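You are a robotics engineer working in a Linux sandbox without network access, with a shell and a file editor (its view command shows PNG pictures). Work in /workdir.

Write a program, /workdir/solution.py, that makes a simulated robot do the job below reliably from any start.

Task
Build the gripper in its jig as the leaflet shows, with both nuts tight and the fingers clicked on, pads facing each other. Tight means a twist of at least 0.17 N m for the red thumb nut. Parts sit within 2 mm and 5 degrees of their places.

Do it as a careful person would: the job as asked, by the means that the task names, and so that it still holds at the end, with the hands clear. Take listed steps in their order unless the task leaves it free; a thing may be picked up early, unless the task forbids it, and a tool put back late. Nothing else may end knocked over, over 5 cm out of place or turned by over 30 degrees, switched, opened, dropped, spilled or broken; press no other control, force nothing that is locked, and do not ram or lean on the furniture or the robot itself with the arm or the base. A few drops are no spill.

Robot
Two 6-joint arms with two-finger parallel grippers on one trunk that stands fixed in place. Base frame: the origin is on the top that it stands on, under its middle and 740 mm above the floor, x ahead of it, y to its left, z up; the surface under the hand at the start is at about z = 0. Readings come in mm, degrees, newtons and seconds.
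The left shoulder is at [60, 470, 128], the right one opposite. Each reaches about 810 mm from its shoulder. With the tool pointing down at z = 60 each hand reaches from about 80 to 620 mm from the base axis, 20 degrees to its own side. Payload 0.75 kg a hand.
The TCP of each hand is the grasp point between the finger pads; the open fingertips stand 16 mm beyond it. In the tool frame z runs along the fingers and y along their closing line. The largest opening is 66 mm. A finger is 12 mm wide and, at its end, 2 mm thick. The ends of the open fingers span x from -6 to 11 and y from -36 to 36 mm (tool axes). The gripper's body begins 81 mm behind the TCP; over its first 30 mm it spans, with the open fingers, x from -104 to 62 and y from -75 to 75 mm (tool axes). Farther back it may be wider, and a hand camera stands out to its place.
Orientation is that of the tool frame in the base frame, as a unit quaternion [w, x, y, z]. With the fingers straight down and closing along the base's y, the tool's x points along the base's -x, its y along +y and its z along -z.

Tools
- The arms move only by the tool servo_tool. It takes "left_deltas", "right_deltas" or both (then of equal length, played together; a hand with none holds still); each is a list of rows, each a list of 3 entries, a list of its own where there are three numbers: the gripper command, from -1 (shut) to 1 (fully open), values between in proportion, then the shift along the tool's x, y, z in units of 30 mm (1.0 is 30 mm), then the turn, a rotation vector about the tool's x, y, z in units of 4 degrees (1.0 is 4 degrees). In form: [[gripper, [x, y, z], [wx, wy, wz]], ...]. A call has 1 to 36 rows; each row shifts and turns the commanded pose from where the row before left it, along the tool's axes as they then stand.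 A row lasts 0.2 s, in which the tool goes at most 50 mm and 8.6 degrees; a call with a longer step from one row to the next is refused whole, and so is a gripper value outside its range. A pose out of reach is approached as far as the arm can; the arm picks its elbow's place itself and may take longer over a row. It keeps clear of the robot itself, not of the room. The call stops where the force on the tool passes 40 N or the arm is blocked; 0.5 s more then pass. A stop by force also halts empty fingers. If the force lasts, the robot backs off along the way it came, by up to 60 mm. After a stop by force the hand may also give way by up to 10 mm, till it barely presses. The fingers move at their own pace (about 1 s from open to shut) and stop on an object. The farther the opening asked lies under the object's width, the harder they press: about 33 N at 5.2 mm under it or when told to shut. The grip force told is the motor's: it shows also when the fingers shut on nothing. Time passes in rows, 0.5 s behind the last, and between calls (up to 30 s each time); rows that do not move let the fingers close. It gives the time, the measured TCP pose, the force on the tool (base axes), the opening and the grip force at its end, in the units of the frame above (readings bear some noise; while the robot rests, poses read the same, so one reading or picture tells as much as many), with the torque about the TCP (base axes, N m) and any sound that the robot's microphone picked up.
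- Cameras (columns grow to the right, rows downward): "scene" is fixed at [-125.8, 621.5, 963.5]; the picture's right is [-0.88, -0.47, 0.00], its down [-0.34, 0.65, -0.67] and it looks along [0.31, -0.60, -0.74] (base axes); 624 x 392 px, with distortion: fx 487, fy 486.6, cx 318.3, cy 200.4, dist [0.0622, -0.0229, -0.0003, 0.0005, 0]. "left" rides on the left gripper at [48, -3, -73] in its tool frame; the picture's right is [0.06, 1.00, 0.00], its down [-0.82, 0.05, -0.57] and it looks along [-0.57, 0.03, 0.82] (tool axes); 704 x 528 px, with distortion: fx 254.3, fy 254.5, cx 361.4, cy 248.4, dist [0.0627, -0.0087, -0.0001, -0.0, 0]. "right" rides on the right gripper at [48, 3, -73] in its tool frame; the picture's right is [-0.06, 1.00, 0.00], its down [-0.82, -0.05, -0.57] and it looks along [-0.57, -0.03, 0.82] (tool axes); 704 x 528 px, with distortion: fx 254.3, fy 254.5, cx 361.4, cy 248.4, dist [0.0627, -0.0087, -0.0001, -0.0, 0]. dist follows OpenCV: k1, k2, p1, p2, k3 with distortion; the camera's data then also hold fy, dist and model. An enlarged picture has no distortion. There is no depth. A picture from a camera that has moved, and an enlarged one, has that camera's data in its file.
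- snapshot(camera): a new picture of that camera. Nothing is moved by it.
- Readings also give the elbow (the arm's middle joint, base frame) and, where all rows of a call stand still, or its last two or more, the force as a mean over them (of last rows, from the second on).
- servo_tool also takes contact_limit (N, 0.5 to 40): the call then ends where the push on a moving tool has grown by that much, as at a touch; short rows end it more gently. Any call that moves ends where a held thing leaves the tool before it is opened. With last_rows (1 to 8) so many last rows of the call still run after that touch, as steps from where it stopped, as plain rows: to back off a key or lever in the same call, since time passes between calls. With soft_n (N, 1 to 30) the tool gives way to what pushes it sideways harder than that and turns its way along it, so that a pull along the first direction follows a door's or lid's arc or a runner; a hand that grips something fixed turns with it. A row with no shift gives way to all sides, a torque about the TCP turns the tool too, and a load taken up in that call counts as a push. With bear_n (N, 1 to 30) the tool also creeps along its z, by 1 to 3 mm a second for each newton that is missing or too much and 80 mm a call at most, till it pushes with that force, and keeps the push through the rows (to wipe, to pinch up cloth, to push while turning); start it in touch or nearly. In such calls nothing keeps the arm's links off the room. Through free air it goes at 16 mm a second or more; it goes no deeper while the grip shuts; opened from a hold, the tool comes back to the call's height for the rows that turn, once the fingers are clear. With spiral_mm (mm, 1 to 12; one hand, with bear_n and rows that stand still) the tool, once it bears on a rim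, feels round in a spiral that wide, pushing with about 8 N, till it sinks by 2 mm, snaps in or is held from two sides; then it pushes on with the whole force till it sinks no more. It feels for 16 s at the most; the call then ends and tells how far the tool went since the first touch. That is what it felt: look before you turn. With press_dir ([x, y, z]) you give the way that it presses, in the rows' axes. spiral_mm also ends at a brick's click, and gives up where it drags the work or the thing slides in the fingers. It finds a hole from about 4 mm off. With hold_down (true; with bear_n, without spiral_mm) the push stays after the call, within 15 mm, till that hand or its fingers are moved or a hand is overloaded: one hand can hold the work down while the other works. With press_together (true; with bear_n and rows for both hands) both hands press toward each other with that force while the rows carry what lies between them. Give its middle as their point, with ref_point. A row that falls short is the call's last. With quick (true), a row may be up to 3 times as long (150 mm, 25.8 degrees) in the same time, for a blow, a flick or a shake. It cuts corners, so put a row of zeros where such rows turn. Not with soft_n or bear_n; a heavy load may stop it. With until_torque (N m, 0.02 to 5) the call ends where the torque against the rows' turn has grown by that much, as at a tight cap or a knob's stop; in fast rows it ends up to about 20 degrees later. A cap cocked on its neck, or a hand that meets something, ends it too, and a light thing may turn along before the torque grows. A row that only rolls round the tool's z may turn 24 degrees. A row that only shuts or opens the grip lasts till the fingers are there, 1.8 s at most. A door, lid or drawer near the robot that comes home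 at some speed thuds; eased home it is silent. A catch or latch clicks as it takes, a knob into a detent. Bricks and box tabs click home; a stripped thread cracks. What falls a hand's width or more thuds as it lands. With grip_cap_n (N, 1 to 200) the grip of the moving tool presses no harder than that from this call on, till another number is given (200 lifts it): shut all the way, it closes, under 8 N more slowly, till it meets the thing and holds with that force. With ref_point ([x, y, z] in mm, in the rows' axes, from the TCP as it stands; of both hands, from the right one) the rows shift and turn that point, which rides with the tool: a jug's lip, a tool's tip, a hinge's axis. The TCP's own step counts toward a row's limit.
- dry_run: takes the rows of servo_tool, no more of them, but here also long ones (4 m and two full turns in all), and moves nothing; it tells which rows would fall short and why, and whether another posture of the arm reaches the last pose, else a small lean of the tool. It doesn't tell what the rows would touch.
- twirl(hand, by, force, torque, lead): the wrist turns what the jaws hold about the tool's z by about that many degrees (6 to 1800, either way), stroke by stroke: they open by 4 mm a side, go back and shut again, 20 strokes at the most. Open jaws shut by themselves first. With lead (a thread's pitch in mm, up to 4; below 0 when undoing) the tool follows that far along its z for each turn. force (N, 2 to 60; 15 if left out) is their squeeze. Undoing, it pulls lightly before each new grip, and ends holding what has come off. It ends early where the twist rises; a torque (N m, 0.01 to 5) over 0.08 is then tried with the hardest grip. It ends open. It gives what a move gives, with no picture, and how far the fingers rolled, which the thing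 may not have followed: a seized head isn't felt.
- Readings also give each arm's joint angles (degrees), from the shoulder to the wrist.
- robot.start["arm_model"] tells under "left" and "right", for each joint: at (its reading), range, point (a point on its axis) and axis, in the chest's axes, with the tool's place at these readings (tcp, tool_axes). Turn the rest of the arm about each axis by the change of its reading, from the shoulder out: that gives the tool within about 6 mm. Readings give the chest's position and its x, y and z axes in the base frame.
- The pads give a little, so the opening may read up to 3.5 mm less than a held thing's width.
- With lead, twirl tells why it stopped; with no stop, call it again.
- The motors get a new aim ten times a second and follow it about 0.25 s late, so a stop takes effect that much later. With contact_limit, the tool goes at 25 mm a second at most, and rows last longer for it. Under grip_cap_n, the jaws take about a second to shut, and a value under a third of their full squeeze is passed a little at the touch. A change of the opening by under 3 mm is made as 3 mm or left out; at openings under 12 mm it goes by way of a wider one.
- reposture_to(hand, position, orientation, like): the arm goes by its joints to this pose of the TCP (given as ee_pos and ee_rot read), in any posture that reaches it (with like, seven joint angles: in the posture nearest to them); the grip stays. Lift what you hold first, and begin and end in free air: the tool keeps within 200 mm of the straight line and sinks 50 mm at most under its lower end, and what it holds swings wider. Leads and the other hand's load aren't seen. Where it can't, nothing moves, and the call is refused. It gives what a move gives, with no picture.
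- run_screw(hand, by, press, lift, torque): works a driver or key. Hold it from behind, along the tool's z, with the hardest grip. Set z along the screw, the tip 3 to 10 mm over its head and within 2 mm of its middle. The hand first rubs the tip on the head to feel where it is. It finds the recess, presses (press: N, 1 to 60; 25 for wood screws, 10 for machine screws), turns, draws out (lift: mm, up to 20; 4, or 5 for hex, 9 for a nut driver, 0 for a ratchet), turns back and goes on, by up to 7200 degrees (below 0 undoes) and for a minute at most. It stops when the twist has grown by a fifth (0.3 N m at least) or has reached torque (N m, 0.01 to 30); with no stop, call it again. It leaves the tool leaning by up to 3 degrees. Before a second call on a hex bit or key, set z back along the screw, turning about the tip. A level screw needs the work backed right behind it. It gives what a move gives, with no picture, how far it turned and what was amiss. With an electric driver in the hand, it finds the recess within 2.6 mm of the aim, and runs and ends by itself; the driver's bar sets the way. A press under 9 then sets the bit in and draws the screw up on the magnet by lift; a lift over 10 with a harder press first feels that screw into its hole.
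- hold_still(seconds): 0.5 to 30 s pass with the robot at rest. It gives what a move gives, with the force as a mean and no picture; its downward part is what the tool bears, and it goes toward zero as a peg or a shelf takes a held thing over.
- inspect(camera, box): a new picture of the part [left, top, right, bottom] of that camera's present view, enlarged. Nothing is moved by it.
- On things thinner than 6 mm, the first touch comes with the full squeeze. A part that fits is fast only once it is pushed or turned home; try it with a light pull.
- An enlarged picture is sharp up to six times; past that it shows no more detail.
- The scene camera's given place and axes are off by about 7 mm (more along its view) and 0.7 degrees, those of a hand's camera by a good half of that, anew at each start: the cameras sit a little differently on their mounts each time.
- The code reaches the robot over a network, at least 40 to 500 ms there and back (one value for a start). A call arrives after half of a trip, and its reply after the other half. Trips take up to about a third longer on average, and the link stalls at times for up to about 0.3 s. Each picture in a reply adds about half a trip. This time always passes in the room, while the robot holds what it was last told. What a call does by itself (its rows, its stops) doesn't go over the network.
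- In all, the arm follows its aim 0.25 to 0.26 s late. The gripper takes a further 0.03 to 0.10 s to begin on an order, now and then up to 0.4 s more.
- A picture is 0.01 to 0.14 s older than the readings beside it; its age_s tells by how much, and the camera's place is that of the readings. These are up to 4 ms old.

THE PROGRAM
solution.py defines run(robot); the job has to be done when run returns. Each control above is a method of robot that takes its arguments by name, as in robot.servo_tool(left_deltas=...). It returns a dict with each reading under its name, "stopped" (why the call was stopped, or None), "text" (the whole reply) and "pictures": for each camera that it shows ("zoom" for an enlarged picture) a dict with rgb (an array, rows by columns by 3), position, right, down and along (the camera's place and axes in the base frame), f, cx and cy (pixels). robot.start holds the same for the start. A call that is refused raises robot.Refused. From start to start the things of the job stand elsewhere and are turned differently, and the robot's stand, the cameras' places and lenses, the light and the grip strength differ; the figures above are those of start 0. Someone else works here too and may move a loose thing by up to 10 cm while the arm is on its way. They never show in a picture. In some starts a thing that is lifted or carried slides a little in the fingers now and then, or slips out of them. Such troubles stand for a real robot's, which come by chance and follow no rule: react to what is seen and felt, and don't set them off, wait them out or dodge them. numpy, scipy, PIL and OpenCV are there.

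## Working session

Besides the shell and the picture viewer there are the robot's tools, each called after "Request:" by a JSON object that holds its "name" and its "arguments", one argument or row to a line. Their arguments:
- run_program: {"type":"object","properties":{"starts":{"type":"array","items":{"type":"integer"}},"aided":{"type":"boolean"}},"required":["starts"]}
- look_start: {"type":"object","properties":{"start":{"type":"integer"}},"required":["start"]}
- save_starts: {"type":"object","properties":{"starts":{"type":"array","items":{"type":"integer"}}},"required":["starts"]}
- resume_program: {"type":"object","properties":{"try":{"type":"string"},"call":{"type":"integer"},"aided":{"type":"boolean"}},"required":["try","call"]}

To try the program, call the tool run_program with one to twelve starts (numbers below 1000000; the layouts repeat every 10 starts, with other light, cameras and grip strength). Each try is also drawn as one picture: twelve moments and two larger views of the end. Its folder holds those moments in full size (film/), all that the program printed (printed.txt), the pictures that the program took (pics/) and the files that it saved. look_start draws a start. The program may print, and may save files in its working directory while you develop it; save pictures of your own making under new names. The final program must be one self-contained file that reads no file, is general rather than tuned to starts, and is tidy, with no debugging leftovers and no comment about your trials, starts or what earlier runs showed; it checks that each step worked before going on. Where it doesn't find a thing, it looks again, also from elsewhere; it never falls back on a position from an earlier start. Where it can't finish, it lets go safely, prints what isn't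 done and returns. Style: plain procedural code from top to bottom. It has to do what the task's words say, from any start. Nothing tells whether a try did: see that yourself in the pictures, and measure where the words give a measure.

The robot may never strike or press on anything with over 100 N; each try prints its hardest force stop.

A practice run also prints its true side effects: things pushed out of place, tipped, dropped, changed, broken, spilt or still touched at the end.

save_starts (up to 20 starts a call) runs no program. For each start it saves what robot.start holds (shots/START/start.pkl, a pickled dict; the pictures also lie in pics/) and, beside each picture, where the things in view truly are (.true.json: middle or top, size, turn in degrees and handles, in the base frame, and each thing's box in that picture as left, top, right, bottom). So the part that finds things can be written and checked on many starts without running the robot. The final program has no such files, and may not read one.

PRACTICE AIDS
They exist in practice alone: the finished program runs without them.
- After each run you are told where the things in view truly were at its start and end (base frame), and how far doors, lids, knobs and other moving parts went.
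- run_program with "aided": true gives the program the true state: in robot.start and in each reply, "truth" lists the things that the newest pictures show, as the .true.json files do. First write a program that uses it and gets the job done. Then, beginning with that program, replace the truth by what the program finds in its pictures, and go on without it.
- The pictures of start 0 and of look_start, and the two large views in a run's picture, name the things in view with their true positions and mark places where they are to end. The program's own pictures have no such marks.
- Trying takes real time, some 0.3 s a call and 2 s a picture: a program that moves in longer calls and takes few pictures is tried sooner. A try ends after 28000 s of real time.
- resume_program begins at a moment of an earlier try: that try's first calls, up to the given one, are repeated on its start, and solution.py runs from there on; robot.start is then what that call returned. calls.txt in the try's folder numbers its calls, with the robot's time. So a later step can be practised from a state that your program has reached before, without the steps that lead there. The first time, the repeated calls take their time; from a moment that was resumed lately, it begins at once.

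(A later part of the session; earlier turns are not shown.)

```bash
cd /workdir/dev; cat src/h_plan.py src/i_survey.py
```

```text
# ---------------------------------------------------------------- choosing grips

HOVER = 60
STUD = 5.8  # the width of the plate's studs; they are round, so a leaning plate spins about them
LOW_POINTS = [(PAD + 5, 0, TIP), (PAD - 5, 0, TIP), (68, 0, -66), (-110, 0, -82)]
CLOSING = dict(x=spin('z', 90), y=SAME, z=spin('x', 90), notch=spin('z', 15))
# Where each kind can be gripped: along which of its axes the jaws close, the width there, the middles of the
# gripped faces, how far beyond them the fingertips may end, and a handicap.
HOLDS = dict(
    plate=[('y', 48, [(x, 0, 6) for x in (0, -18, 18, -34, 34)], (-1, 1.5, 4), 0),
           ('x', STUD, [(-53, 0, 50), (53, 0, 50)], (6,), 8),
           ('z', 12.5, [(x, 18, 6.25) for x in (0, -30, 30)], (6,), 5)],
    motor=[('y', 35, [(0, 0, 24), (-9, 0, 24), (9, 0, 24)], (3, 12), 0)],
    body=[('y', 48, [(x, 0, 34) for x in (0, -18, 18, -36, 36)], (2, 14), 0),
          ('z', 44.5, [(x, 18, 22.25) for x in (0, -30, 30, -48, 48)], (3,), 5)],
    pinion=[('y', 13.4, [(0, 0, 15)], (2, 2.9), 0), ('notch', 26.4, [(0, 0, 4.2)], (1, 2.5, 4, 6), 6)],
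    rack=[('y', 7, [(20, 1.5, 16)], (1, 3.5), 0), ('x', 14, [(20, 1.5, 16)], (1, 3.5), 1),
          ('y', 9.7, [(-18.8, .15, 5), (0, .15, 5)], (1, 3), 5), ('x', 14, [(20, 1.5, 17.5)], (-1, 0, 1), 6),
          ('x', 52.8, [(.6, 2, 5.5)], (-1.5, -.5, .5), 6)],
    cover=[('y', 48, [(x, 0, 4) for x in (0, -18, 18, -36, 36)], (-1, .8, 2.6), 0),
           ('z', 7.5, [(0, 16, 3.75), (-48, 18, 3.75), (48, 18, 3.75)], (6,), 5)],
    nut=[('y', 22, [(0, 0, 10)], (3, 7), 0), ('y', 22, [(-3, 0, 8.5), (0, 0, 8.5), (3, 0, 8.5)], (1, 3), 6)],
    finger=[('y', 18, [(-2.5, 0, 22), (-2.5, 0, 28), (-2, 0, 33)], (0, 4), 0),
            ('y', 32.5, [(0, 7.25, 8)], (-2, 2, 6), 1), ('x', 18, [(0, 16, 8), (0, 0, 8)], (2, 6), 2)])
# How far above its place a part first meets what takes it.
ENTRY = dict(plate=5.6, motor=4, body=59.5, pinion=17, rack=10.5, cover=21.5, nut=7.5, finger=11.5)
# How far the hand may lean at the place, where it has to turn or to press there.
MOST_LEAN = dict(nut=5, finger=26)


def weight_middle(kind):
    solids = SHAPES[kind]['solids']
    return np.average([solid.mean(0) for solid in solids], 0, [ConvexHull(solid).volume for solid in solids])


def same_turns(kind):
    return spin('z', np.arange(0, 360, max(KINDS[kind][2], 30)))


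@functools.cache
def rests_of(kind, steadiness=.04):
    """The ways a part can lie on the bench, the usual one first."""
    corners, centre, rests = SHAPES[kind]['corners'], weight_middle(kind), [KINDS[kind][3]]
    for plane in np.unique(ConvexHull(corners).equations.round(3), axis=0):
        turn = frame(R=Rotation.align_vectors([0, 0, -1], plane[:3])[0].as_matrix())
        feet = carry(turn, corners - centre)
        height = -feet[:, 2].min()
        feet = feet[feet[:, 2] < .4 - height, :2]
        steady = -ConvexHull(feet, qhull_options='QJ').equations[:, 2].max() / height > max(steadiness, height / 400)
        turns = spin('z', np.arange(0, 360, KINDS[kind][2] if KINDS[kind][2] > 30 else 3))
        if steady and all(((rest @ turns)[:, 2, :3] @ turn[2, :3]).max() < .98 for rest in rests):
            long = np.linalg.eigh(np.cov(carry(turn, SKINS[kind])[:, :2].T))[1][:, 1]
            rests.append(spin('z', -np.degrees(np.arctan2(long[1], long[0]))) @ turn)
    return [resting(kind, turn) for turn in rests]


@functools.cache
def grips_of(kind):
    """All grips on a part: the tool's pose in the part's frame, the width gripped and the grip's handicap."""
    m, centre, grips = SHAPES[kind], weight_middle(kind), []
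    pad = np.stack(np.meshgrid(PAD + np.arange(-4, 5, 2), [1], TIP - np.arange(.5, 20)), -1).reshape(-1, 3)
    aside = 0 if kind == 'nut' else -PAD  # a nut has to lie on the wrist's axis
    for axis, width, middles, depths, handicap in HOLDS[kind]:
        pads = np.array([pad * [1, s * (width / 2 - min(1.2, width / 8)), 1] for s in BOTH])
        for spot, depth, tilt, flip in itertools.product(middles, depths, np.arange(0, 360, 12), (0, 180)):
            tool = frame(spot) @ CLOSING[axis] @ spin('y', tilt) @ spin('z', flip) @ shift(aside, 0, depth - TIP)
            touch = (depth_in(m, carry(tool, pads)) < 0).sum(1).min()
            if touch >= 8 and (depth_in(m, carry(tool, hand_points(opening(width)))) - PADDING).min() > 2:
                lever = norm((centre - spot)[:2]) * norm(m['high'] - m['low']) / 2500
                grips.append(dict(tool=tool, width=width, cost=handicap + 40 / touch + lever))
    return grips


def opening(width):
    return min(max(width + 9, 15), 66)


def strain(arm, tools, hover, most_lean=63):
    """How awkward these tool poses are for the arm; endless where they are out of reach."""
    lean = 180 - lean_of(tools)
    cost = np.full(lean.shape, np.inf)
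    fair = (lean < most_lean) & (np.abs(tools[..., 2, 1]) < .76)
    q = np.array([joints_for(arm, raised(tools[fair], height)) for height in (0, hover)])
    spare = np.minimum(q - JOINT_RANGE[:, 0], JOINT_RANGE[:, 1] - q).min((0, -1))
    awkward = (lean[fair] / 30) ** 2 + 20 * tools[fair][:, 2, 1] ** 2 + 15 / spare.clip(1)
    cost[fair] = np.where(spare > 2, awkward, np.inf)
    return cost


def crowding(arm, part, pose, grip, hover, least=1.2):
    """How tight it is for the hand to come down to a part at this pose; endless where it doesn't fit."""
    q = joints_for(arm, raised(pose @ grip['tool'], hover * np.linspace(0, 1, 10) ** 2))
    things, bench = (room.min() for room in room_for(arm, q, opening(grip['width']), obstacles(part)))
    things += 1.7 * part.get('askew', False)  # the jaws may brush what a fallen part lies on
    return 8 / max(things, 1) if min(things, bench) > least else np.inf


def free_spots(part):
    """Roomy places on the bench to set a part down, among them one that both arms reach."""
    taken = np.any([footprint(other, 0) for other in parts if other is not part], 0)
    room = CELL * cv2.distanceTransform((world['bare'] & ~taken).astype(np.uint8), cv2.DIST_L2, 5)
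    reach = np.array([norm(BENCH[..., :2] - arm['shoulder'][:2], axis=-1) for arm in arms.values()])
    needed = norm(np.ptp(SHAPES[part['kind']]['corners'], 0)) / 2 + 8
    room[(reach.min(0) < 250) | (reach.min(0) > 530) | (room < needed)] = 0
    spots = []
    for wanted in [reach.max(0) < 560] + [True] * 6:
        cell = np.unravel_index((room * wanted).argmax(), room.shape)
        if (room * wanted)[cell] > 0:
            spots.append(BENCH[cell])
            room[norm(BENCH - BENCH[cell], axis=2) < 90] = 0
    return np.reshape(spots, (-1, 3))


def footprint(part, rim):
    mask = np.zeros(BENCH.shape[:2], np.uint8)
    cells = (carry(part['T'], SHAPES[part['kind']]['corners']) - BENCH[0, 0])[:, 1::-1] / CELL
    cv2.fillConvexPoly(mask, cv2.convexHull(cells.round().astype(np.int32)), 1)
    return cv2.dilate(mask, np.ones((2 * rim + 1,) * 2)) > 0


def stops_for(part, rests):
    turned_rests = spin('z', np.arange(0, 360, 30))[:, None] @ np.array(rests)
    return (frame(free_spots(part))[:, None, None] @ turned_rests).reshape(-1, 4, 4)


def tipped(part, angle):
    """The part on the bench, turned by this much toward upright."""
    R = part['T'][:3, :3]
    axis = np.cross(R[:, 2], (0, 0, 1)) if R[2, 2] ** 2 < .99 else R[:, 1]
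    turn = axis / norm(axis) * min(angle, lean_of(part['T']))
    return resting(part['kind'], twist([0, 0, 0, *turn]) @ frame(R=R))


def plan(part, place=None, rest=None):
    """The first leg of the easiest way to bring a part to its place, by way of the bench where one grip won't do.
    With no place given, any roomy spot will do, to lie there in the given rest or in any. Gives the arm, the grip,
    the part's pose as that grip counts it, where to put it, and whether that is its place; or None."""
    kind, turns = part['kind'], same_turns(part['kind'])
    grips, n = grips_of(kind), len(turns)
    options = list(itertools.product(arms.values(), grips))
    handicaps = np.array([3 + grip['cost'] + 2 * grip.get(arm['hand'], 0) for arm, grip in options])
    plain = [resting(kind, SAME)]
    if lean_of(part['T']) > 8 and not part.get('askew'):
        plain.append(resting(kind, frame(R=part['T'][:3, :3])))
    for rests in (plain, plain + rests_of(kind, .2)) if rest is None else ([rest],):
        stops = stops_for(part, rests)
        poses = np.concatenate([part['T'] @ turns, (part['T'] if place is None else place) @ turns, stops])
        goals = np.arange(2 * n, len(poses)) if place is None else np.arange(n, 2 * n)
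        hovers = np.r_[[HOVER] * n, [ENTRY[kind] + 20] * n, [HOVER] * len(stops)]
        tools = poses[:, None] @ np.array([grip['tool'] for grip in grips])
        cost = np.hstack([np.vstack([strain(arm, tools[:n], HOVER - 15),
                                     strain(arm, tools[n:2 * n], ENTRY[kind] + 5, MOST_LEAN.get(kind, 63)),
                                     strain(arm, tools[2 * n:], HOVER - 15)]) for arm in arms.values()])
        cost[np.tile(carry(tools, LOW_POINTS)[..., 2].min(-1) < 1.2, 2)] = np.inf
        spinning = np.outer(lean_of(poses) > 20, [grip['width'] == STUD for _, grip in options])
        cost[spinning] += 40 if part.get('askew') else np.inf
        checks = np.zeros(cost.shape, int)
        while legs := cheapest_legs(cost, handicaps, n, goals):
            ends = [(i, g) for a, g, b in legs for i in (a, b)]
            level = min(checks[end] for end in ends)
            if level == 2:
                a, g, b = legs[0]
                return *options[g], poses[a], poses[b], b < 2 * n
            for i, g in ends:
                if checks[i, g] == level:
                    checks[i, g] += 1
                    arm, grip = options[g]
                    cost[i, g] += (crowding, self_crowding)[level](arm, part, poses[i], grip, hovers[i])


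def self_crowding(arm, part, pose, grip, hover):
    """Endless where the robot won't take its hand so near to itself."""
    q = joints_for(arm, raised(pose @ grip['tool'], np.linspace(hover, 0, 4)))
    if room_for(arm, q, 66, FIXED)[0].min() > 30:
        return 0
    return 0 if robot_allows(arm, q) else np.inf


def cheapest_legs(cost, handicaps, n, goals):
    """The cheapest chain of (from, grip, to) from one of the first n poses to one of the goals."""
    reached, history, best = np.where(np.arange(len(cost)) < n, 0, np.inf), [], (np.inf, 0, 0)
    for count in range(4):
        taken = reached[:, None] + cost
        put = taken.min(0) + handicaps + cost
        history.append((taken.argmin(0), put.argmin(1)))
        reached = put.min(1)
        best = min([best] + [(reached[goal], count + 1, goal) for goal in goals], key=lambda b: b[0])
        reached[:2 * n] = np.inf
        if reached.min() + handicaps.min() >= best[0]:
            break
    legs, end = [], best[2]
    for starts, grips in history[:best[1]][::-1]:
        legs.insert(0, (starts[grips[end]], grips[end], end))
        end = legs[0][0]
    return legs


# ---------------------------------------------------------------- surveying

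FIRST_SWEEP = [(220, 390), (100, 290), (150, 170), (120, 50)]
SECOND_SWEEP = [(250, 340), (250, 170), (220, 20), (20, 200)]
JIG_VIEWS = [(130, 0, 0, 0), (120, 0, 28, 0), (130, 75, 0, 0), (130, 75, 0, 22), (130, 150, -15, 0),
             (130, 0, -20, 0), (130, -75, 0, 0), (130, -75, 0, -22), (130, -150, -15, 0)]


def facing(arm, point, yaw=0):
    """The tool pointing down, turned by yaw from where its camera is on the shoulder's side."""
    x, y = np.subtract(point[:2], arm['shoulder'][:2])
    return spin('z', np.degrees(np.arctan2(y, x)) + yaw) @ DOWN


def viewpoint(arm, point, height, yaw=0, pitch=0, sway=0):
    """The tool pose at this height from which the camera sees the point clear of the fingers."""
    turn = facing(arm, point, yaw) @ spin('y', pitch) @ spin('x', sway)
    ray, eye = turn[:3, :3] @ (-.2, 0, 1), turn[:3, :3] @ place_of(arm['mount'])
    return frame(point - eye + ray * (height + eye[2] - point[2]) / ray[2]) @ turn


def try_travel(arm, T):
    if not in_reach(arm, T) or min(room_for(arm, joints_for(arm, T), 66, obstacles(arm['held']))) < 10:
        return False
    try:
        travel(arm, T)
    except Trouble:
        return False
    return True


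def hover_over(point, height, most):
    """Brings the nearer hand's camera over a point, in one way after another; gives the arm each time."""
    nearest = sorted(arms.values(), key=lambda arm: norm(arm['shoulder'] - point))
    for arm, up, pitch, yaw in itertools.product(nearest, (0, 60), (0, 20), (0, 45, -45, 90, -90)):
        if most and try_travel(arm, viewpoint(arm, point, height + up, yaw, pitch)):
            set_jaws(arm, 66)
            most -= 1
            yield arm


def sweep(places):
    """Wide pictures of the bench from over these places."""
    for arm in arms.values():
        for x, y in places:
            if try_travel(arm, shift(x, y * arm['side'], 240) @ spin('z', -90 * arm['side']) @ DOWN):
                set_jaws(arm, 66)
                yield look(arm)


def sight_jig(view, doubt, good):
    """Measures the jig in a picture for the calibration."""
    m, T = SHAPES['jig'], world['jig']
    view.pop('jig', None)
    if doubt[0] > 3:
        starts = search(view, m, yawed(T, np.arange(-8, 9, 4)), grid(3 * doubt[0], 2.5), 2.5, view['fixed'])
        T = fit(view, m, starts[0][1], view['fixed'], doubt, (24, 16, 12, 8))[0] if starts else T
    T, quality, firm = fit_well(view, m, T, view['fixed'], doubt, tries=3)
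    if quality > good:
        note_jig(view, T, firm)


def recalibrate(views, doubt, good):
    for view in views:
        sight_jig(view, doubt, good)
    calibrate(views)
    parts[0]['T'] = world['jig']


def find_jig(views):
    found = find(views, 'jig', [SAME], (20, 20, 10, 4, 4, 20))
    return found[0] if found and found[0]['score'] > .55 else None


def calibrate_on_jig(views):
    """Calibrates both arms, roughly on the wide pictures and then on close ones from all sides."""
    world['jig'] = shift(*parts[0]['T'][:2, 3], 0) @ spin('z', untwist(parts[0]['T'])[5])
    recalibrate(views, (15, 15, 10, 4, 4, 4), .65)
    recalibrate(views, (3, 3, 3, 1, 1, 1), .65)
    map_bench(views)
    centre, close = place_of(world['jig']) + [0, 0, 8], []
    for arm in reversed(arms.values()):
        for height, yaw, pitch, sway in JIG_VIEWS:
            if try_travel(arm, viewpoint(arm, centre, height, yaw, pitch, sway)):
                set_jaws(arm, 66)
                close.append(look(arm, carry(world['jig'], SHAPES['jig']['corners']), 16))
        match_readings(arm, [view for view in views + close if view['hand'] == arm['hand']])
    for view in close:
        sight_jig(aim_view(view), (6, 6, 6, 3, 3, 3), .7)
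    calibrate(views + close)
    for _ in range(2):
        recalibrate(views + close, (1.5, 1.5, 1.5, .5, .5, .5), .7)
    if any(sum('jig' in view and view['hand'] == hand for view in views + close) < 3 for hand in arms):
        raise Trouble('the jig could not be measured')


def confirm(arm, part):
    """Takes a closer look at a doubtful match; gives the better match, or None."""
    kind = part['kind']
    view = look(arm, carry(part['T'], SHAPES[kind]['corners']), 30)
    found = match(view, kind, frame((*middle(part)[:2], 0)), resting(kind, frame(R=part['T'][:3, :3])), tries=6)
    found = [part for part in found if part['score'] > .6 and not overlaps(part)]
    return max(found, key=lambda part: part['score'], default=None)


def seek(kind, batches, rests):
    """Looks for one more part of this kind on the bench, in one batch of pictures after another."""
    checked = []
    for batch in batches:
        found = find(batch, kind, rests)[:4]
        while found:
            part = found.pop(0)
            if part['score'] < .75:
                if sum(norm(middle(part) - place) < 15 for place in checked) >= (2 if part['score'] > .55 else 1):
                    continue
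                checked.append(middle(part))
                arm = next(hover_over(middle(part), 110 if len(checked) % 2 else 140, 1), None)
                part = arm and confirm(arm, part)
                if arm and not part:
                    found = [other for other in find([look(arm)], kind, rests)[:1] if other['score'] > .5] + found
            if part:
                return likeliest_rest(part, rests) if len(rests) > 1 else part


def seek_everywhere(kind, rests):
    return seek(kind, ([view] for view in sweep(SECOND_SWEEP + FIRST_SWEEP)), rests)


def seek_askew(kind, spot):
    """Looks near a spot for a part that has fallen on something else. A match has to hold in the next picture."""
    found = []
    for arm in hover_over(spot + [0, 0, 30], 190, 4):
        view = look(arm, spot + box(-70, 70, -70, 70, 30, 60))
        for part in found[:3]:
            again = match_askew(view, kind, part['T'])
            if min(part['score'], again['score']) > .6 and norm(middle(part) - middle(again)) < 8:
                return again
        found = find_askew(view, kind, spot)


def add_part(kind, part):
    if not part:
        raise Trouble(f'a {kind} is nowhere to be seen')
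    if kind == 'cover' and part['T'][2, 2] < 0:  # it is the same either way up
        part['T'] = part['T'] @ shift(0, 0, 7.5) @ DOWN
    parts.append(dict(part, view=None))


def survey():
    """Calibrates the arms and finds the jig, the free bench top and all the parts."""
    world.update({'heights': np.zeros(BENCH.shape[:2]), 'off bench': np.zeros(BENCH.shape[:2], bool)})
    views = list(sweep(FIRST_SWEEP))
    jig = find_jig(views) or find_jig(views := views + list(sweep(SECOND_SWEEP)))
    if not jig:
        raise Trouble('the jig is nowhere to be seen')
    add_part('jig', dict(jig, fitted=True))
    calibrate_on_jig(views)
    map_bench(views)
    for kind, (count, *_) in list(KINDS.items())[1:]:
        for _ in range(count):
            add_part(kind, seek(kind, [views], rests_of(kind)[:1]) or seek_everywhere(kind, rests_of(kind)[:1]))
    for part in parts[1:]:
        world['bare'] |= footprint(part, 4) & ~world['off bench']
```

```bash
cd /workdir/dev; cat src/j_handle.py
```

```text
# ---------------------------------------------------------------- picking and placing

SLIDING = ('rack', 'finger')
# How far a fitted part may seem to be from its place: along it, across it, in height and in its lean.
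SEATED = dict(plate=(1.7, 1.7, 2.5, 2), motor=(1.7, 1.7, 2.3, 3), body=(1.7, 1.7, 3.2, 2), pinion=(1.7, 1.7, 3, 4),
              rack=(9, 1.7, 2.8, 3), cover=(1.7, 1.7, 3.2, 2), nut=(2, 2, 3.5, 4), finger=(9, 2.5, 3.5, 5))
# What share of its edges has to be found for that; dark and shiny parts show fewer.
LEAST_SHARE = dict(plate=.68, motor=.64, body=.74, pinion=.7, rack=.75, cover=.6, nut=.55, finger=.58)


def forget(part):
    parts[:] = [other for other in parts if other is not part]
    for arm in arms.values():
        if arm['held'] is part:
            arm['held'] = None
    world['last seen'] = middle(part) * [1, 1, 0]


def measure(arm, part, doubt, span=0):
    """Looks closely at a part that is not held; gives its pose and how well that fits."""
    m, T = SHAPES[part['kind']], part['T']
    view = look(arm, carry(T, m['corners']), 6 + span)
    others = around(view, part)
    found = search(view, m, yawed(T, np.arange(-6, 7, 3)), grid(span, 1), 1, others) if span else []
    starts = [start for _, start in found[:1]] + [T]
    return best_of(fit_well(view, m, start, others, doubt, prior=T) for start in starts)[:2]


def look_at_group(arm, members, margin):
    """A picture of parts that move as one, their model in the frame of the first, and all that may hide them."""
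    base = members[0]['T']
    m = joined([(SHAPES[part['kind']], inv(base) @ part['T']) for part in members])
    view = look(arm, carry(base, m['corners']), margin)
    return view, m, base, around(view, *members)


def anchor(arm):
    """Corrects the arm's pose, so that the assembly shows in its picture where it is known to be."""
    arm['fix'] = SAME
    view, m, base, others = look_at_group(arm, [part for part in parts if part['fitted']], 8)
    T, quality, _ = fit_well(view, m, base, others, (1.2, 1.2, 1, .3, .3, .5), axes=base, tries=3, good=.75)
    if quality > .55:
        arm['fix'] = base @ inv(T)
        follow_hand(arm)


def see_slide(arm, end):
    """Measures how far one rack has slid; tells whether the picture left no doubt."""
    view, m, base, others = look_at_group(arm, sliders(end), 14)
    m['length'] *= np.where(np.abs(m['D'][:, 0]) < .7, 1, .03)  # edges along the slide tell nothing
    results = search(view, m, base @ frame(grid(10, .5, np.eye(3)[:1])), grid(.5, .5, base[:3, 1:3].T), .5, others)
    rivals = [score for score, T in results if norm(place_of(T - results[0][1])) > 1.7]
    sure = bool(rivals) and results[0][0] > max(.25, rivals[0] / .85)
    if sure:
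        T = fit(view, m, results[0][1], others, (.4, .3, .4, .1, .1, .1), (3, 2), axes=base)[0]
        note_slide(end, (inv(base) @ T)[0, 3])
    return sure


def see_racks():
    """Measures the racks from over the assembly, from several sides if need be; gives those that stay in doubt."""
    unsure = [end for end in (0, 1) if sliders(end)]
    for arm in hover_over(place_of(world['jig']) + [0, 0, 80], 180, 4) if unsure else ():
        anchor(arm)
        unsure = [end for end in unsure if not see_slide(arm, end)]
        if not unsure:
            break
    return unsure


def sliders(end):
    """One of the racks and its finger, as far as they are fitted."""
    return [part for kind in SLIDING for part in parts
            if part['kind'] == kind and part['fitted'] and part['end'] == end]


def note_slide(end, step):
    for part in sliders(end):
        part['T'] = part['T'] @ shift(step, 0, 0)


def slide_of(end):
    """How far a rack stands out from its place. One that is not in yet will follow the other, by the pinion."""
    racks = sliders(end) or sliders(1 - end)
    return (inv(racks[0]['place']) @ racks[0]['T'])[0, 3] if racks else 0


def seat_of(part):
    """Where the part has to go now."""
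    return part['place'] @ shift(slide_of(part['end']) if part['kind'] in SLIDING else 0, 0, 0)


def see_hold(arm):
    """Measures how the part sits in the hand; gives how far it had shifted."""
    part = arm['held']
    m = SHAPES[part['kind']]
    view = look(arm, carry(part['T'], m['corners']), 5)
    before, others = part['T'], around(view, part)
    fits = [fit_well(view, m, before, others, (1.5, .6, 1.5, 1, 3, 1), axes=view['tool'], good=.8)]
    pivot = view['tool'] @ shift(PAD, 0, 10)
    for swing, turn, step, loss in ((30, 0, 1, .08), (60, 18, 2, .16)):
        if best_of(fits)[1] < arm['sharpness'] - loss:
            turns = spin('y', np.arange(-swing, swing + 1, 5))[:, None] @ spin('z', np.arange(-turn, turn + 1, 6))
            starts = search(view, m, pivot @ turns.reshape(-1, 4, 4) @ inv(pivot) @ before,
                            grid(12, step, view['tool'][:3, [0, 2]].T), step, others)
            doubt = (3, .6 * step, 3, 1.5 * step, 6, 1.5 * step)
            fits += [fit_well(view, m, T, others, doubt, axes=view['tool'], tries=2) for _, T in starts[:4]]
    T, quality, _ = best_of(fits)
    if quality < .5:
        raise Trouble(f'the {part["kind"]} is not seen in the hand')
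    arm.update(hold=inv(view['tool']) @ T, sharpness=max(quality, arm['sharpness'] - .03))
    part['T'] = T
    return norm(carry(T, m['corners']) - carry(before, m['corners']), axis=1).max()


def still_gripping(arm):
    return arm['width'] - 4.5 < arm['gap'] < arm['width'] + 2.5


def take_hold(arm, part, grip):
    """Comes down on a part and shuts the jaws on it."""
    travel(arm, raised(part['T'] @ grip['tool'], HOVER))
    set_jaws(arm, 66)
    loose = np.array([0, 0, 2, 2, 2, 0]) * part.get('askew', False)
    T, quality = measure(arm, part, loose + (8, 8, 1.5, .7, .7, 8), 10)
    if quality < .6:
        forget(part)
        raise Trouble(f'the {part["kind"]} is not where it was')
    part['T'] = T
    if not (in_reach(arm, T @ grip['tool']) and crowding(arm, part, T, grip, HOVER) < np.inf):
        raise Trouble(f'the {part["kind"]} needs another grip')
    set_jaws(arm, opening(grip['width']) + 4)
    drive(arm, line(arm, raised(T @ grip['tool'], HOVER - 10)))
    set_jaws(arm, opening(grip['width']))
    drive(arm, line(arm, raised(T @ grip['tool'], 12), 12))
    T, quality = measure(arm, part, loose / 2 + (2, 2, 1, .5, .5, 2))
    if quality < .5:
        lift(arm, HOVER, 12)
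        forget(part)
        raise Trouble(f'the {part["kind"]} has shifted')
    part['T'] = T
    settle(arm, T @ grip['tool'], (0, 0, TIP - 5), within=.6)
    set_jaws(arm, 0)
    arm.update(held=part, sharpness=quality, width=grip['width'], hold=inv(tool_at(arm)) @ T)
    arm['hold'][1, 3] = inv(grip['tool'])[1, 3]
    if not still_gripping(arm):
        let_go(arm)
        forget(part)
        raise Trouble(f'the jaws missed the {part["kind"]}')


def pick(arm, part, grip):
    take_hold(arm, part, grip)
    lift(arm, 8, 4)
    lift(arm, HOVER - 8)
    see_hold(arm)


def let_go(arm):
    arm['held'] = None
    set_jaws(arm, opening(arm['width']))
    lift(arm, HOVER, 12)


def foot_of(kind, pose):
    """The point of the part that lies lowest under its middle at this pose."""
    corners = carry(pose, SHAPES[kind]['corners'])
    return carry(inv(pose), [[*(corners.min(0) + corners.max(0))[:2] / 2, corners[:, 2].min()]])[0]


def held_foot(arm, pose):
    return carry(arm['hold'], [foot_of(arm['held']['kind'], pose)])[0]


def off_from(arm, pose):
    """Where the foot of the held part is, from where it would be at this pose."""
    foot = [foot_of(arm['held']['kind'], pose)]
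    return (carry(arm['held']['T'], foot) - carry(pose, foot))[0]


def lower(arm, pose, below):
    """Lowers the held part by the shoulder alone, to this pose and a little beyond."""
    steps = np.linspace(0, off_from(arm, pose)[2] + below, 4)[1:]
    drive(arm, [arm['q'] + shoulder_step(arm, arm['q'], held_foot(arm, pose), -step) for step in steps], True)


def relax(arm):
    send(arm, [arm['q']])


def present_grip(arm):
    return dict(tool=inv(arm['hold']), width=arm['width'])


def check_room(arm, pose):
    """Makes sure that the part, as it now sits in the hand, can still be put at this pose."""
    part, grip = arm['held'], present_grip(arm)
    fits = in_reach(arm, pose @ grip['tool']) and crowding(arm, part, pose, grip, 30, -1) < np.inf
    if not (fits and still_gripping(arm)):
        raise Trouble(f'the {part["kind"]} has slid too far in the hand')


def set_down(arm, pose):
    """Sets the held part on the bench."""
    part = arm['held']
    travel(arm, raised(pose @ inv(arm['hold']), HOVER - 15))
    with contextlib.suppress(Trouble):
        see_hold(arm)
    check_room(arm, pose)
    drive(arm, line(arm, raised(pose @ inv(arm['hold']), 8), 12))
    settle(arm, pose @ inv(arm['hold']), held_foot(arm, pose), 4, 1)
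    lower(arm, pose, 2.5)
    relax(arm)
    let_go(arm)
    part.update(T=pose, askew=False)


def stir(arm, pose, radius):
    """Rubs the held part in a spiral about this pose, so that it can drop in. The shoulder presses it down
    meanwhile, and the joints with little friction move it."""
    foot = held_foot(arm, pose)
    turn = np.linspace(0, 5 * np.pi, 26)
    size = radius * np.interp(turn, turn[[0, -3, -1]], (.3, 1, 0))
    along = np.minimum(size, 1.2 if arm['held']['kind'] == 'rack' else radius)
    moves = np.c_[np.c_[along * np.cos(turn), size * np.sin(turn)] @ pose[:2, :2].T - off_from(arm, pose)[:2],
                  np.zeros((26, 3)), gap_between(arm['held']['T'], pose)[5] + .25 * size * np.sin(1.7 * turn)]
    weights = np.array([1, 1, .5, .4, .4, 2])
    J = np.vstack([weights[:, None] * jacobian(arm, arm['q'], foot), np.diag(FRICTION * [1, 99, 6, 1, 1, 1])])
    steps = (moves * weights) @ np.linalg.pinv(J)[:, :6].T
    steps[:, 1] = 0
    drive(arm, arm['q'] + shoulder_step(arm, arm['q'], foot, -4) + steps, True)


def press_down(arm, place):
    """Lowers the part step by step, stirring it wherever it catches; tells whether it got down."""
    entry, radii = ENTRY[arm['held']['kind']], [2, 3, 4]
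    goal = entry - 5
    lower(arm, place, -goal)
    while (height := off_from(arm, place)[2]) > min(entry / 2.5, 3):
        if height > goal + 3.5:
            if not radii:
                return False
            stir(arm, place, radii.pop(0))
            see_hold(arm)
            goal = height - 5.5
        else:
            goal = max(height - 7, -4)
            drive(arm, line(arm, raised(place @ inv(arm['hold']), goal), 4), True)
    return True


def standing_off(arm, place, height):
    """The tool pose that holds the part this high over the entry of its place, and well off the camera mast."""
    entry, away = raised(place, ENTRY[arm['held']['kind']]), place_of(place) * [1, 1, 0]
    return frame(away / norm(away) * max(0, 12 - room_by_mast(arm, entry))) @ raised(entry, height) @ inv(arm['hold'])


def room_by_mast(arm, pose):
    return distances(carry(pose, SKINS[arm['held']['kind']]), FIXED).min()


def bring_over(arm, place):
    """Carries the held part to over the entry of its place. Beside the mast it stops above the mast's foot, as it
    may have swung on the way."""
    entry = raised(place, ENTRY[arm['held']['kind']])
    height = max(20, MAST_FOOT + 22 - entry[2, 3]) if room_by_mast(arm, entry) < 25 else 20
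    for _ in range(3):
        travel(arm, standing_off(arm, place, height))
        if see_hold(arm) < 4:
            break
        check_room(arm, place)
    anchor(arm)


def hold_at_entry(arm, place):
    """Holds the part just over the entry of its place, measuring it in the hand till it stays put."""
    entry = raised(place, ENTRY[arm['held']['kind']])
    check_room(arm, place)
    drive(arm, line(arm, standing_off(arm, place, 5), 8))
    for _ in range(4):
        settle(arm, entry @ inv(arm['hold']), held_foot(arm, entry), 4)
        if see_hold(arm) < .8:
            return


def insert(arm):
    """Lowers the held part into its place."""
    part = arm['held']
    bring_over(arm, seat_of(part))
    for _ in range(3):
        hold_at_entry(arm, seat_of(part))
        seated = press_down(arm, seat_of(part))
        relax(arm)
        if seated or part.get('clicked'):
            return
    raise Trouble(f'the {part["kind"]} does not go in')


def misfit(part):
    """How far a part is from its place: along it, across it, in height and in its lean."""
    off = inv(seat_of(part)) @ part['T']
    return np.r_[np.abs(place_of(off)), lean_of(off)]


def sits_within(arm, part, limits):
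    """Measures a part that has been let go on the assembly, from several sides if need be; tells whether it is
    this near to its place."""
    set_jaws(arm, 66)
    m, left_at, least, best = SHAPES[part['kind']], part['T'], LEAST_SHARE[part['kind']], 0
    for arm in itertools.chain([arm], hover_over(middle(part), 180, 2)):
        anchor(arm)
        view = look(arm, carry(left_at, m['corners']), 12)
        others = around(view, part)
        starts = [left_at] + [T for _, T in search(view, m, [seat_of(part)], grid(7, 1), 1, others)]
        T, quality, _ = best_of(fit_well(view, m, T, others, (1.5, 1.5, 1.5, 1.5, 1.5, 2)) for T in starts)
        if quality > max(least, best - .08):
            part['T'], best = T, max(best, quality)
            if (misfit(part) < limits).all():
                return True
    if not best:
        forget(part)
    return False


def check_seat(arm, part):
    """A part that has been let go counts as fitted if it is seen to sit in its place."""
    if not sits_within(arm, part, SEATED[part['kind']]):
        raise Trouble(f'the {part["kind"]} does not sit right')
    slide = (inv(seat_of(part)) @ part['T'])[0, 3]
    part.update(T=seat_of(part), fitted=True)
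    if part['kind'] in SLIDING:
        note_slide(part['end'], slide)
    if part['kind'] == 'rack':
        check_mesh(part)


def check_mesh(rack):
    if rack['end'] in see_racks():
        rack['fitted'] = False
        forget(rack)
        raise Trouble('the rack is not down in its track')
    if abs(slide_of(0) - slide_of(1)) > PITCH / 2:
        rack['fitted'] = False
        raise Trouble('the racks are a tooth apart')
```

```bash
cd /workdir/dev; cat src/j_nuts.py src/j_ofingers.py src/k_run.py
```

```text
# ---------------------------------------------------------------- the nuts

ROLL = np.eye(6)[5]
TIGHT = .23  # N m as read, which includes the wrist's own friction
NUT_GRIP = shift(0, 0, 5) @ DOWN @ shift(0, 0, -TIP)


def roll(arm, angle, step=22, **options):
    """Rolls the wrist alone to this angle."""
    turn = np.clip(angle, *JOINT_RANGE[5]) - arm['aim'][5]
    n = int(abs(turn) / step) + 1
    reply = servo(arm, [[arm['grip'], [0, 0, 0], [0, 0, turn / n / 4]]] * n, **options)
    arm['aim'] = arm['q'] if reply['stopped'] else arm['aim'] + turn * ROLL
    return reply


def free_roll(arm, nut, tool):
    """The nut's pose at the start of the longest stroke that the wrist can make there, and the stroke's length."""
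    q = joints_for(arm, nut['place'] @ tool)
    path = q + np.outer(np.arange(-160, 161, 5) - q[5], ROLL)
    by_mast, by_others = room_for(arm, path, 32, FIXED)[0], np.minimum(*room_for(arm, path, 32, obstacles(nut)))
    for margin in (10, 16, 22, 28):
        clear = (by_mast > margin) & (by_others > 1)
        stretches = np.split(np.arange(len(path)), np.flatnonzero(~clear))
        stroke = max((stretch[clear[stretch]] for stretch in stretches), key=len)
        if len(stroke) > 12 and robot_allows(arm, path[stroke][::-1 if arm['aim'][5] > 0 else 1]):
            return yawed(nut['place'], q[5] - path[stroke[0], 5]), 5 * (len(stroke) - 1)
    raise Trouble('no room to turn the nut')


def start_nut(arm):
    """Sets the held nut on its stud and gives it a first turn."""
    start, stroke = free_roll(arm, arm['held'], inv(arm['hold']))
    bring_over(arm, start)
    hold_at_entry(arm, start)
    lower(arm, start, -2.5)
    stir(arm, start, 1.5)
    see_hold(arm)
    if norm(off_from(arm, start)[:2]) > 2.5:
        raise Trouble('the nut is not on its stud')
    arm['held']['started'] = arm['hand']
    roll(arm, arm['aim'][5] + stroke, 12, until_torque=.1)
    relax(arm)
    let_go(arm)


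def run_nut_down(arm, nut):
    """Turns a nut that is on its stud, stroke by stroke, till the wrist feels that it is tight."""
    start, stroke = free_roll(arm, nut, NUT_GRIP)
    tool = start @ NUT_GRIP
    travel(arm, raised(tool, HOVER - 15))
    if not sits_within(arm, nut, (3, 3, 13, 9)):
        nut['started'] = None
        raise Trouble('the nut is not on its stud')
    if norm(place_of(tool_at(arm)) - place_of(tool)) > HOVER:
        travel(arm, raised(tool, HOVER - 15))
        anchor(arm)
    set_jaws(arm, 31)
    drive(arm, line(arm, raised(tool, 8), 12))
    low, snug, tight, arm['width'] = joints_for(arm, tool)[5], False, 0, 22
    for _ in range(3000 // stroke + 6):
        settle(arm, tool, (0, 0, TIP), within=.8)
        set_jaws(arm, 0)
        if not still_gripping(arm):
            break
        tight = tight + 1 if snug and tighten(arm, low) > TIGHT else 0
        if tight == 2:
            nut['T'] = nut['place']
            return let_go(arm)
        if not tight:
            snug = bool(roll(arm, low + stroke, 16, until_torque=.1)['stopped'])
        set_jaws(arm, 31)
        roll(arm, low)
    let_go(arm)
    raise Trouble('the nut does not come tight')


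def tighten(arm, low):
    """Turns on in small steps; gives the greatest torque felt."""
    peak = 0
    for angle in low + np.arange(6, 40, 3):
        peak = max(peak, roll(arm, angle)[arm['hand'] + '_torque'][2])
        if peak > TIGHT + .07:
            break
    relax(arm)
    return peak


# ---------------------------------------------------------------- the fingers

SOCKET = (0, 16.5, 0)


def click_on(arm):
    """Presses the held finger straight down on its rack, harder and harder till it is heard to click."""
    finger = arm['held']
    finger['started'] = arm['hand']
    for force in (12, 16, 20, 24, 28):
        if not finger.get('clicked'):
            levers = np.degrees(jacobian(arm, arm['q'], carry(arm['hold'], [SOCKET])[0])[2]) / 1000
            drive(arm, [arm['q'] - levers * force / STIFFNESS], True)
    relax(arm)
    let_go(arm)
    if not finger.get('clicked'):
        raise Trouble('the finger does not click')


def grip_in_place(finger):
    """Takes hold of a finger that is on its rack; gives the arm."""
    leg = plan(finger, finger['T'])
    if not leg:
        raise Trouble('no room to take hold of the finger')
    arm, grip = leg[:2]
    grip[arm['hand']] = grip.get(arm['hand'], 0) + 1
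    take_hold(arm, finger, grip)
    grip[arm['hand']] -= 1
    return arm


def centre_fingers():
    """Slides the racks back to their places, where fitting the fingers has moved them."""
    for allowed in (.7, .7, .8, .9, 1, 1.2, 1.4):
        see_racks()
        end = max((0, 1), key=lambda end: abs(slide_of(end)))
        slide, finger = slide_of(end), sliders(end)[1]
        if abs(slide) < allowed:
            return
        arm = grip_in_place(finger)
        settle(arm, frame(-slide * finger['T'][:3, 0]) @ tool_at(arm), (0, 0, TIP))
        let_go(arm)
        finger['T'] = seat_of(finger)
        note_slide(end, -slide)
        check_seat(arm, finger)
    raise Trouble('the fingers could not be centred')


# ---------------------------------------------------------------- the job

PLACES = dict(plate=(0, 0, 10), motor=(0, 0, 19), body=(0, 0, 22.5), pinion=(0, 0, 56.7), rack=(0, 15, 56.7),
              cover=(0, 0, 67), nut=(53, 0, 74.5), finger=(20, 0, 77.2))
STEPS = [('plate', 0), ('motor', 0), ('body', 0), ('pinion', 0), ('rack', 0), ('rack', 1), ('cover', 0),
         ('nut', 0), ('nut', 1), ('finger', 0), ('finger', 1)]


def is_known(part):
    return any(part is other for other in parts)


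def find_missing():
    """Looks for any part that has gone missing, first where it was last seen."""
    for kind, (count, *_) in KINDS.items():
        if sum(part['kind'] == kind for part in parts) < count:
            spot, rests = world['last seen'], rests_of(kind)
            nearby = ([look(arm)] for arm in hover_over(spot, 170, 2))
            part = seek(kind, nearby, rests) or seek_askew(kind, spot) or seek_everywhere(kind, rests)
            for spot in carry(world['jig'], [(0, 0, 0), (100, 0, 0), (-100, 0, 0)]):
                part = part or seek_askew(kind, spot)
            add_part(kind, part)


def spots_for(arm):
    """Poses on the bench for the part as it is held, the easiest first; the last resort is just as it hangs."""
    part, grip = arm['held'], present_grip(arm)
    rests = rests_of(part['kind'])
    stops = stops_for(part, rests + [resting(part['kind'], frame(R=part['T'][:3, :3]))])
    cost = strain(arm, stops @ grip['tool'], HOVER) + norm(place_of(stops) - middle(part), axis=1) / 100
    cost += 3 * (stops[:, 2, 2] < .99) + np.resize([0] * len(rests) + [6], len(stops))
    for i in np.argsort(cost)[:np.isfinite(cost).sum()]:
        stop = stops[i]
        if crowding(arm, part, stop, grip, HOVER, 0) < np.inf and self_crowding(arm, part, stop, grip, HOVER) == 0:
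            yield stop


def free_hand(arm):
    read(robot.hold_still(seconds=1))
    part = arm['held']
    if part and not still_gripping(arm):
        forget(part)
    relax(arm)
    if part and part.get('started'):
        return let_go(arm)
    here, above = clearance(arm, joints_for(arm, raised(tool_at(arm), np.array([0, HOVER]))))
    if here < min(20, above - 5):
        lift(arm, HOVER, 12)
    if arm['held']:
        for spot in itertools.islice(spots_for(arm), 12):
            if try_travel(arm, raised(spot @ inv(arm['hold']), HOVER - 15)):
                return set_down(arm, spot)
        raise Trouble(f'no room to set the {part["kind"]} down')


def recover(arm):
    """Frees the hand and takes it clear after a step that went wrong."""
    for _ in range(4):
        try:
            return free_hand(arm) if arm['busy'] else None
        except Trouble as trouble:
            print('While freeing the hand:', trouble)
    if arm['held']:
        raise Trouble('the hand could not be freed')


def attempt(step, *arguments):
    """Takes one step; where it goes wrong, makes ready for another try."""
    try:
        step(*arguments)
    except Trouble as trouble:
        print('Trying again:', trouble)
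        for arm in arms.values():
            recover(arm)
    find_missing()


def carry_out(part, leg):
    """Picks a part up and puts it where the plan says. A grip that fails is shunned from then on."""
    arm, grip, part['T'], target, is_place = leg
    if is_place and part['kind'] in SLIDING:
        see_racks()
    grip[arm['hand']] = grip.get(arm['hand'], 0) + 1
    pick(arm, part, grip)
    if not is_place:
        set_down(arm, target)
    else:
        part['place'] = target
        if part['kind'] == 'nut':
            start_nut(arm)
        elif part['kind'] == 'finger':
            insert(arm)
            click_on(arm)
        else:
            insert(arm)
            let_go(arm)
            check_seat(arm, part)
    grip[arm['hand']] -= 1


def bring(part, place=None):
    """Takes a part one leg on toward its place. Where there is no way, it is tipped toward upright and left to
    settle, or a loose neighbour is moved aside."""
    if leg := plan(part, place):
        return carry_out(part, leg)
    for angle in (90, 78, 66, 45, 30, 0) if lean_of(part['T']) > 20 else ():
        if leg := plan(part, rest=tipped(part, angle)):
            carry_out(part, leg)
            return forget(part)
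    ends = np.array([middle(part), place_of(world['jig'])])
    for other in sorted(loose_parts(), key=lambda other: norm(middle(other) - ends, axis=1).min()):
        near = norm(middle(other) - ends, axis=1).min() < 170
        if near and other is not part and not other.get('moved') and (leg := plan(other)):
            carry_out(other, leg)
            other['moved'] = True
            return
    forget(part)
    raise Trouble(f'no way to move the {part["kind"]}')


def hemmed_in(part):
    """Whether the assembly, as it grows, would leave the hand no room to take this part."""
    present = parts[:]
    parts[1:] = [part, dict(kind='assembly', T=world['jig'])]
    leg = plan(part)
    parts[:] = present
    return not leg


def make_room():
    """Moves aside the parts that lie too near the jig to be taken later."""
    for _ in range(5):
        near = [part for part in loose_parts() if part['kind'] != 'plate'
                and distances(carry(part['T'], SKINS[part['kind']]), [(SHAPES['assembly'], world['jig'])]).min() < 99]
        part = next(filter(hemmed_in, near), None)
        if not part:
            return
        attempt(bring, part)


def advance(part):
    """Takes a part one stage on toward being fitted."""
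    if not part.get('started'):
        return bring(part, part['place'])
    arm = arms[part['started']]
    if part['kind'] == 'nut':
        run_nut_down(arm, part)
    elif not part.get('clicked'):
        click_on(arm := grip_in_place(part))
    check_seat(arm, part)


def fit_part(kind, end):
    place, part = world['jig'] @ spin('z', 180 * end) @ shift(*PLACES[kind]), None
    for _ in range(16):
        if not is_known(part):
            part = min((part for part in loose_parts() if part['kind'] == kind),
                       key=lambda part: norm(middle(part) - place_of(place)))
            part.update(place=place, end=end)
        attempt(advance, part)
        if part['fitted']:
            return
    raise Trouble(f'the {kind} could not be fitted')


def withdraw():
    """Sets down whatever is still held and takes both hands clear."""
    for arm in sorted(arms.values(), key=lambda arm: not arm['busy']):
        for step in (recover, park):
            try:
                step(arm)
            except Trouble as trouble:
                print('While withdrawing:', trouble)


def run(given_robot):
    global robot
    robot = given_robot
    for hand in SIDES:
        arms[hand] = new_arm(hand)
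    to_do = [('find the parts', survey), ('make room by the jig', make_room)]
    to_do += [(f'fit the {"second " * end}{kind}', functools.partial(fit_part, kind, end)) for kind, end in STEPS]
    to_do += [('centre the fingers', centre_fingers)]
    try:
        while to_do:
            to_do[0][1]()
            to_do.pop(0)
        print('The gripper is built.')
    except Trouble as trouble:
        print(f'Stopped, because {trouble}. Not done:', ', '.join(name for name, _ in to_do))
    withdraw()
```

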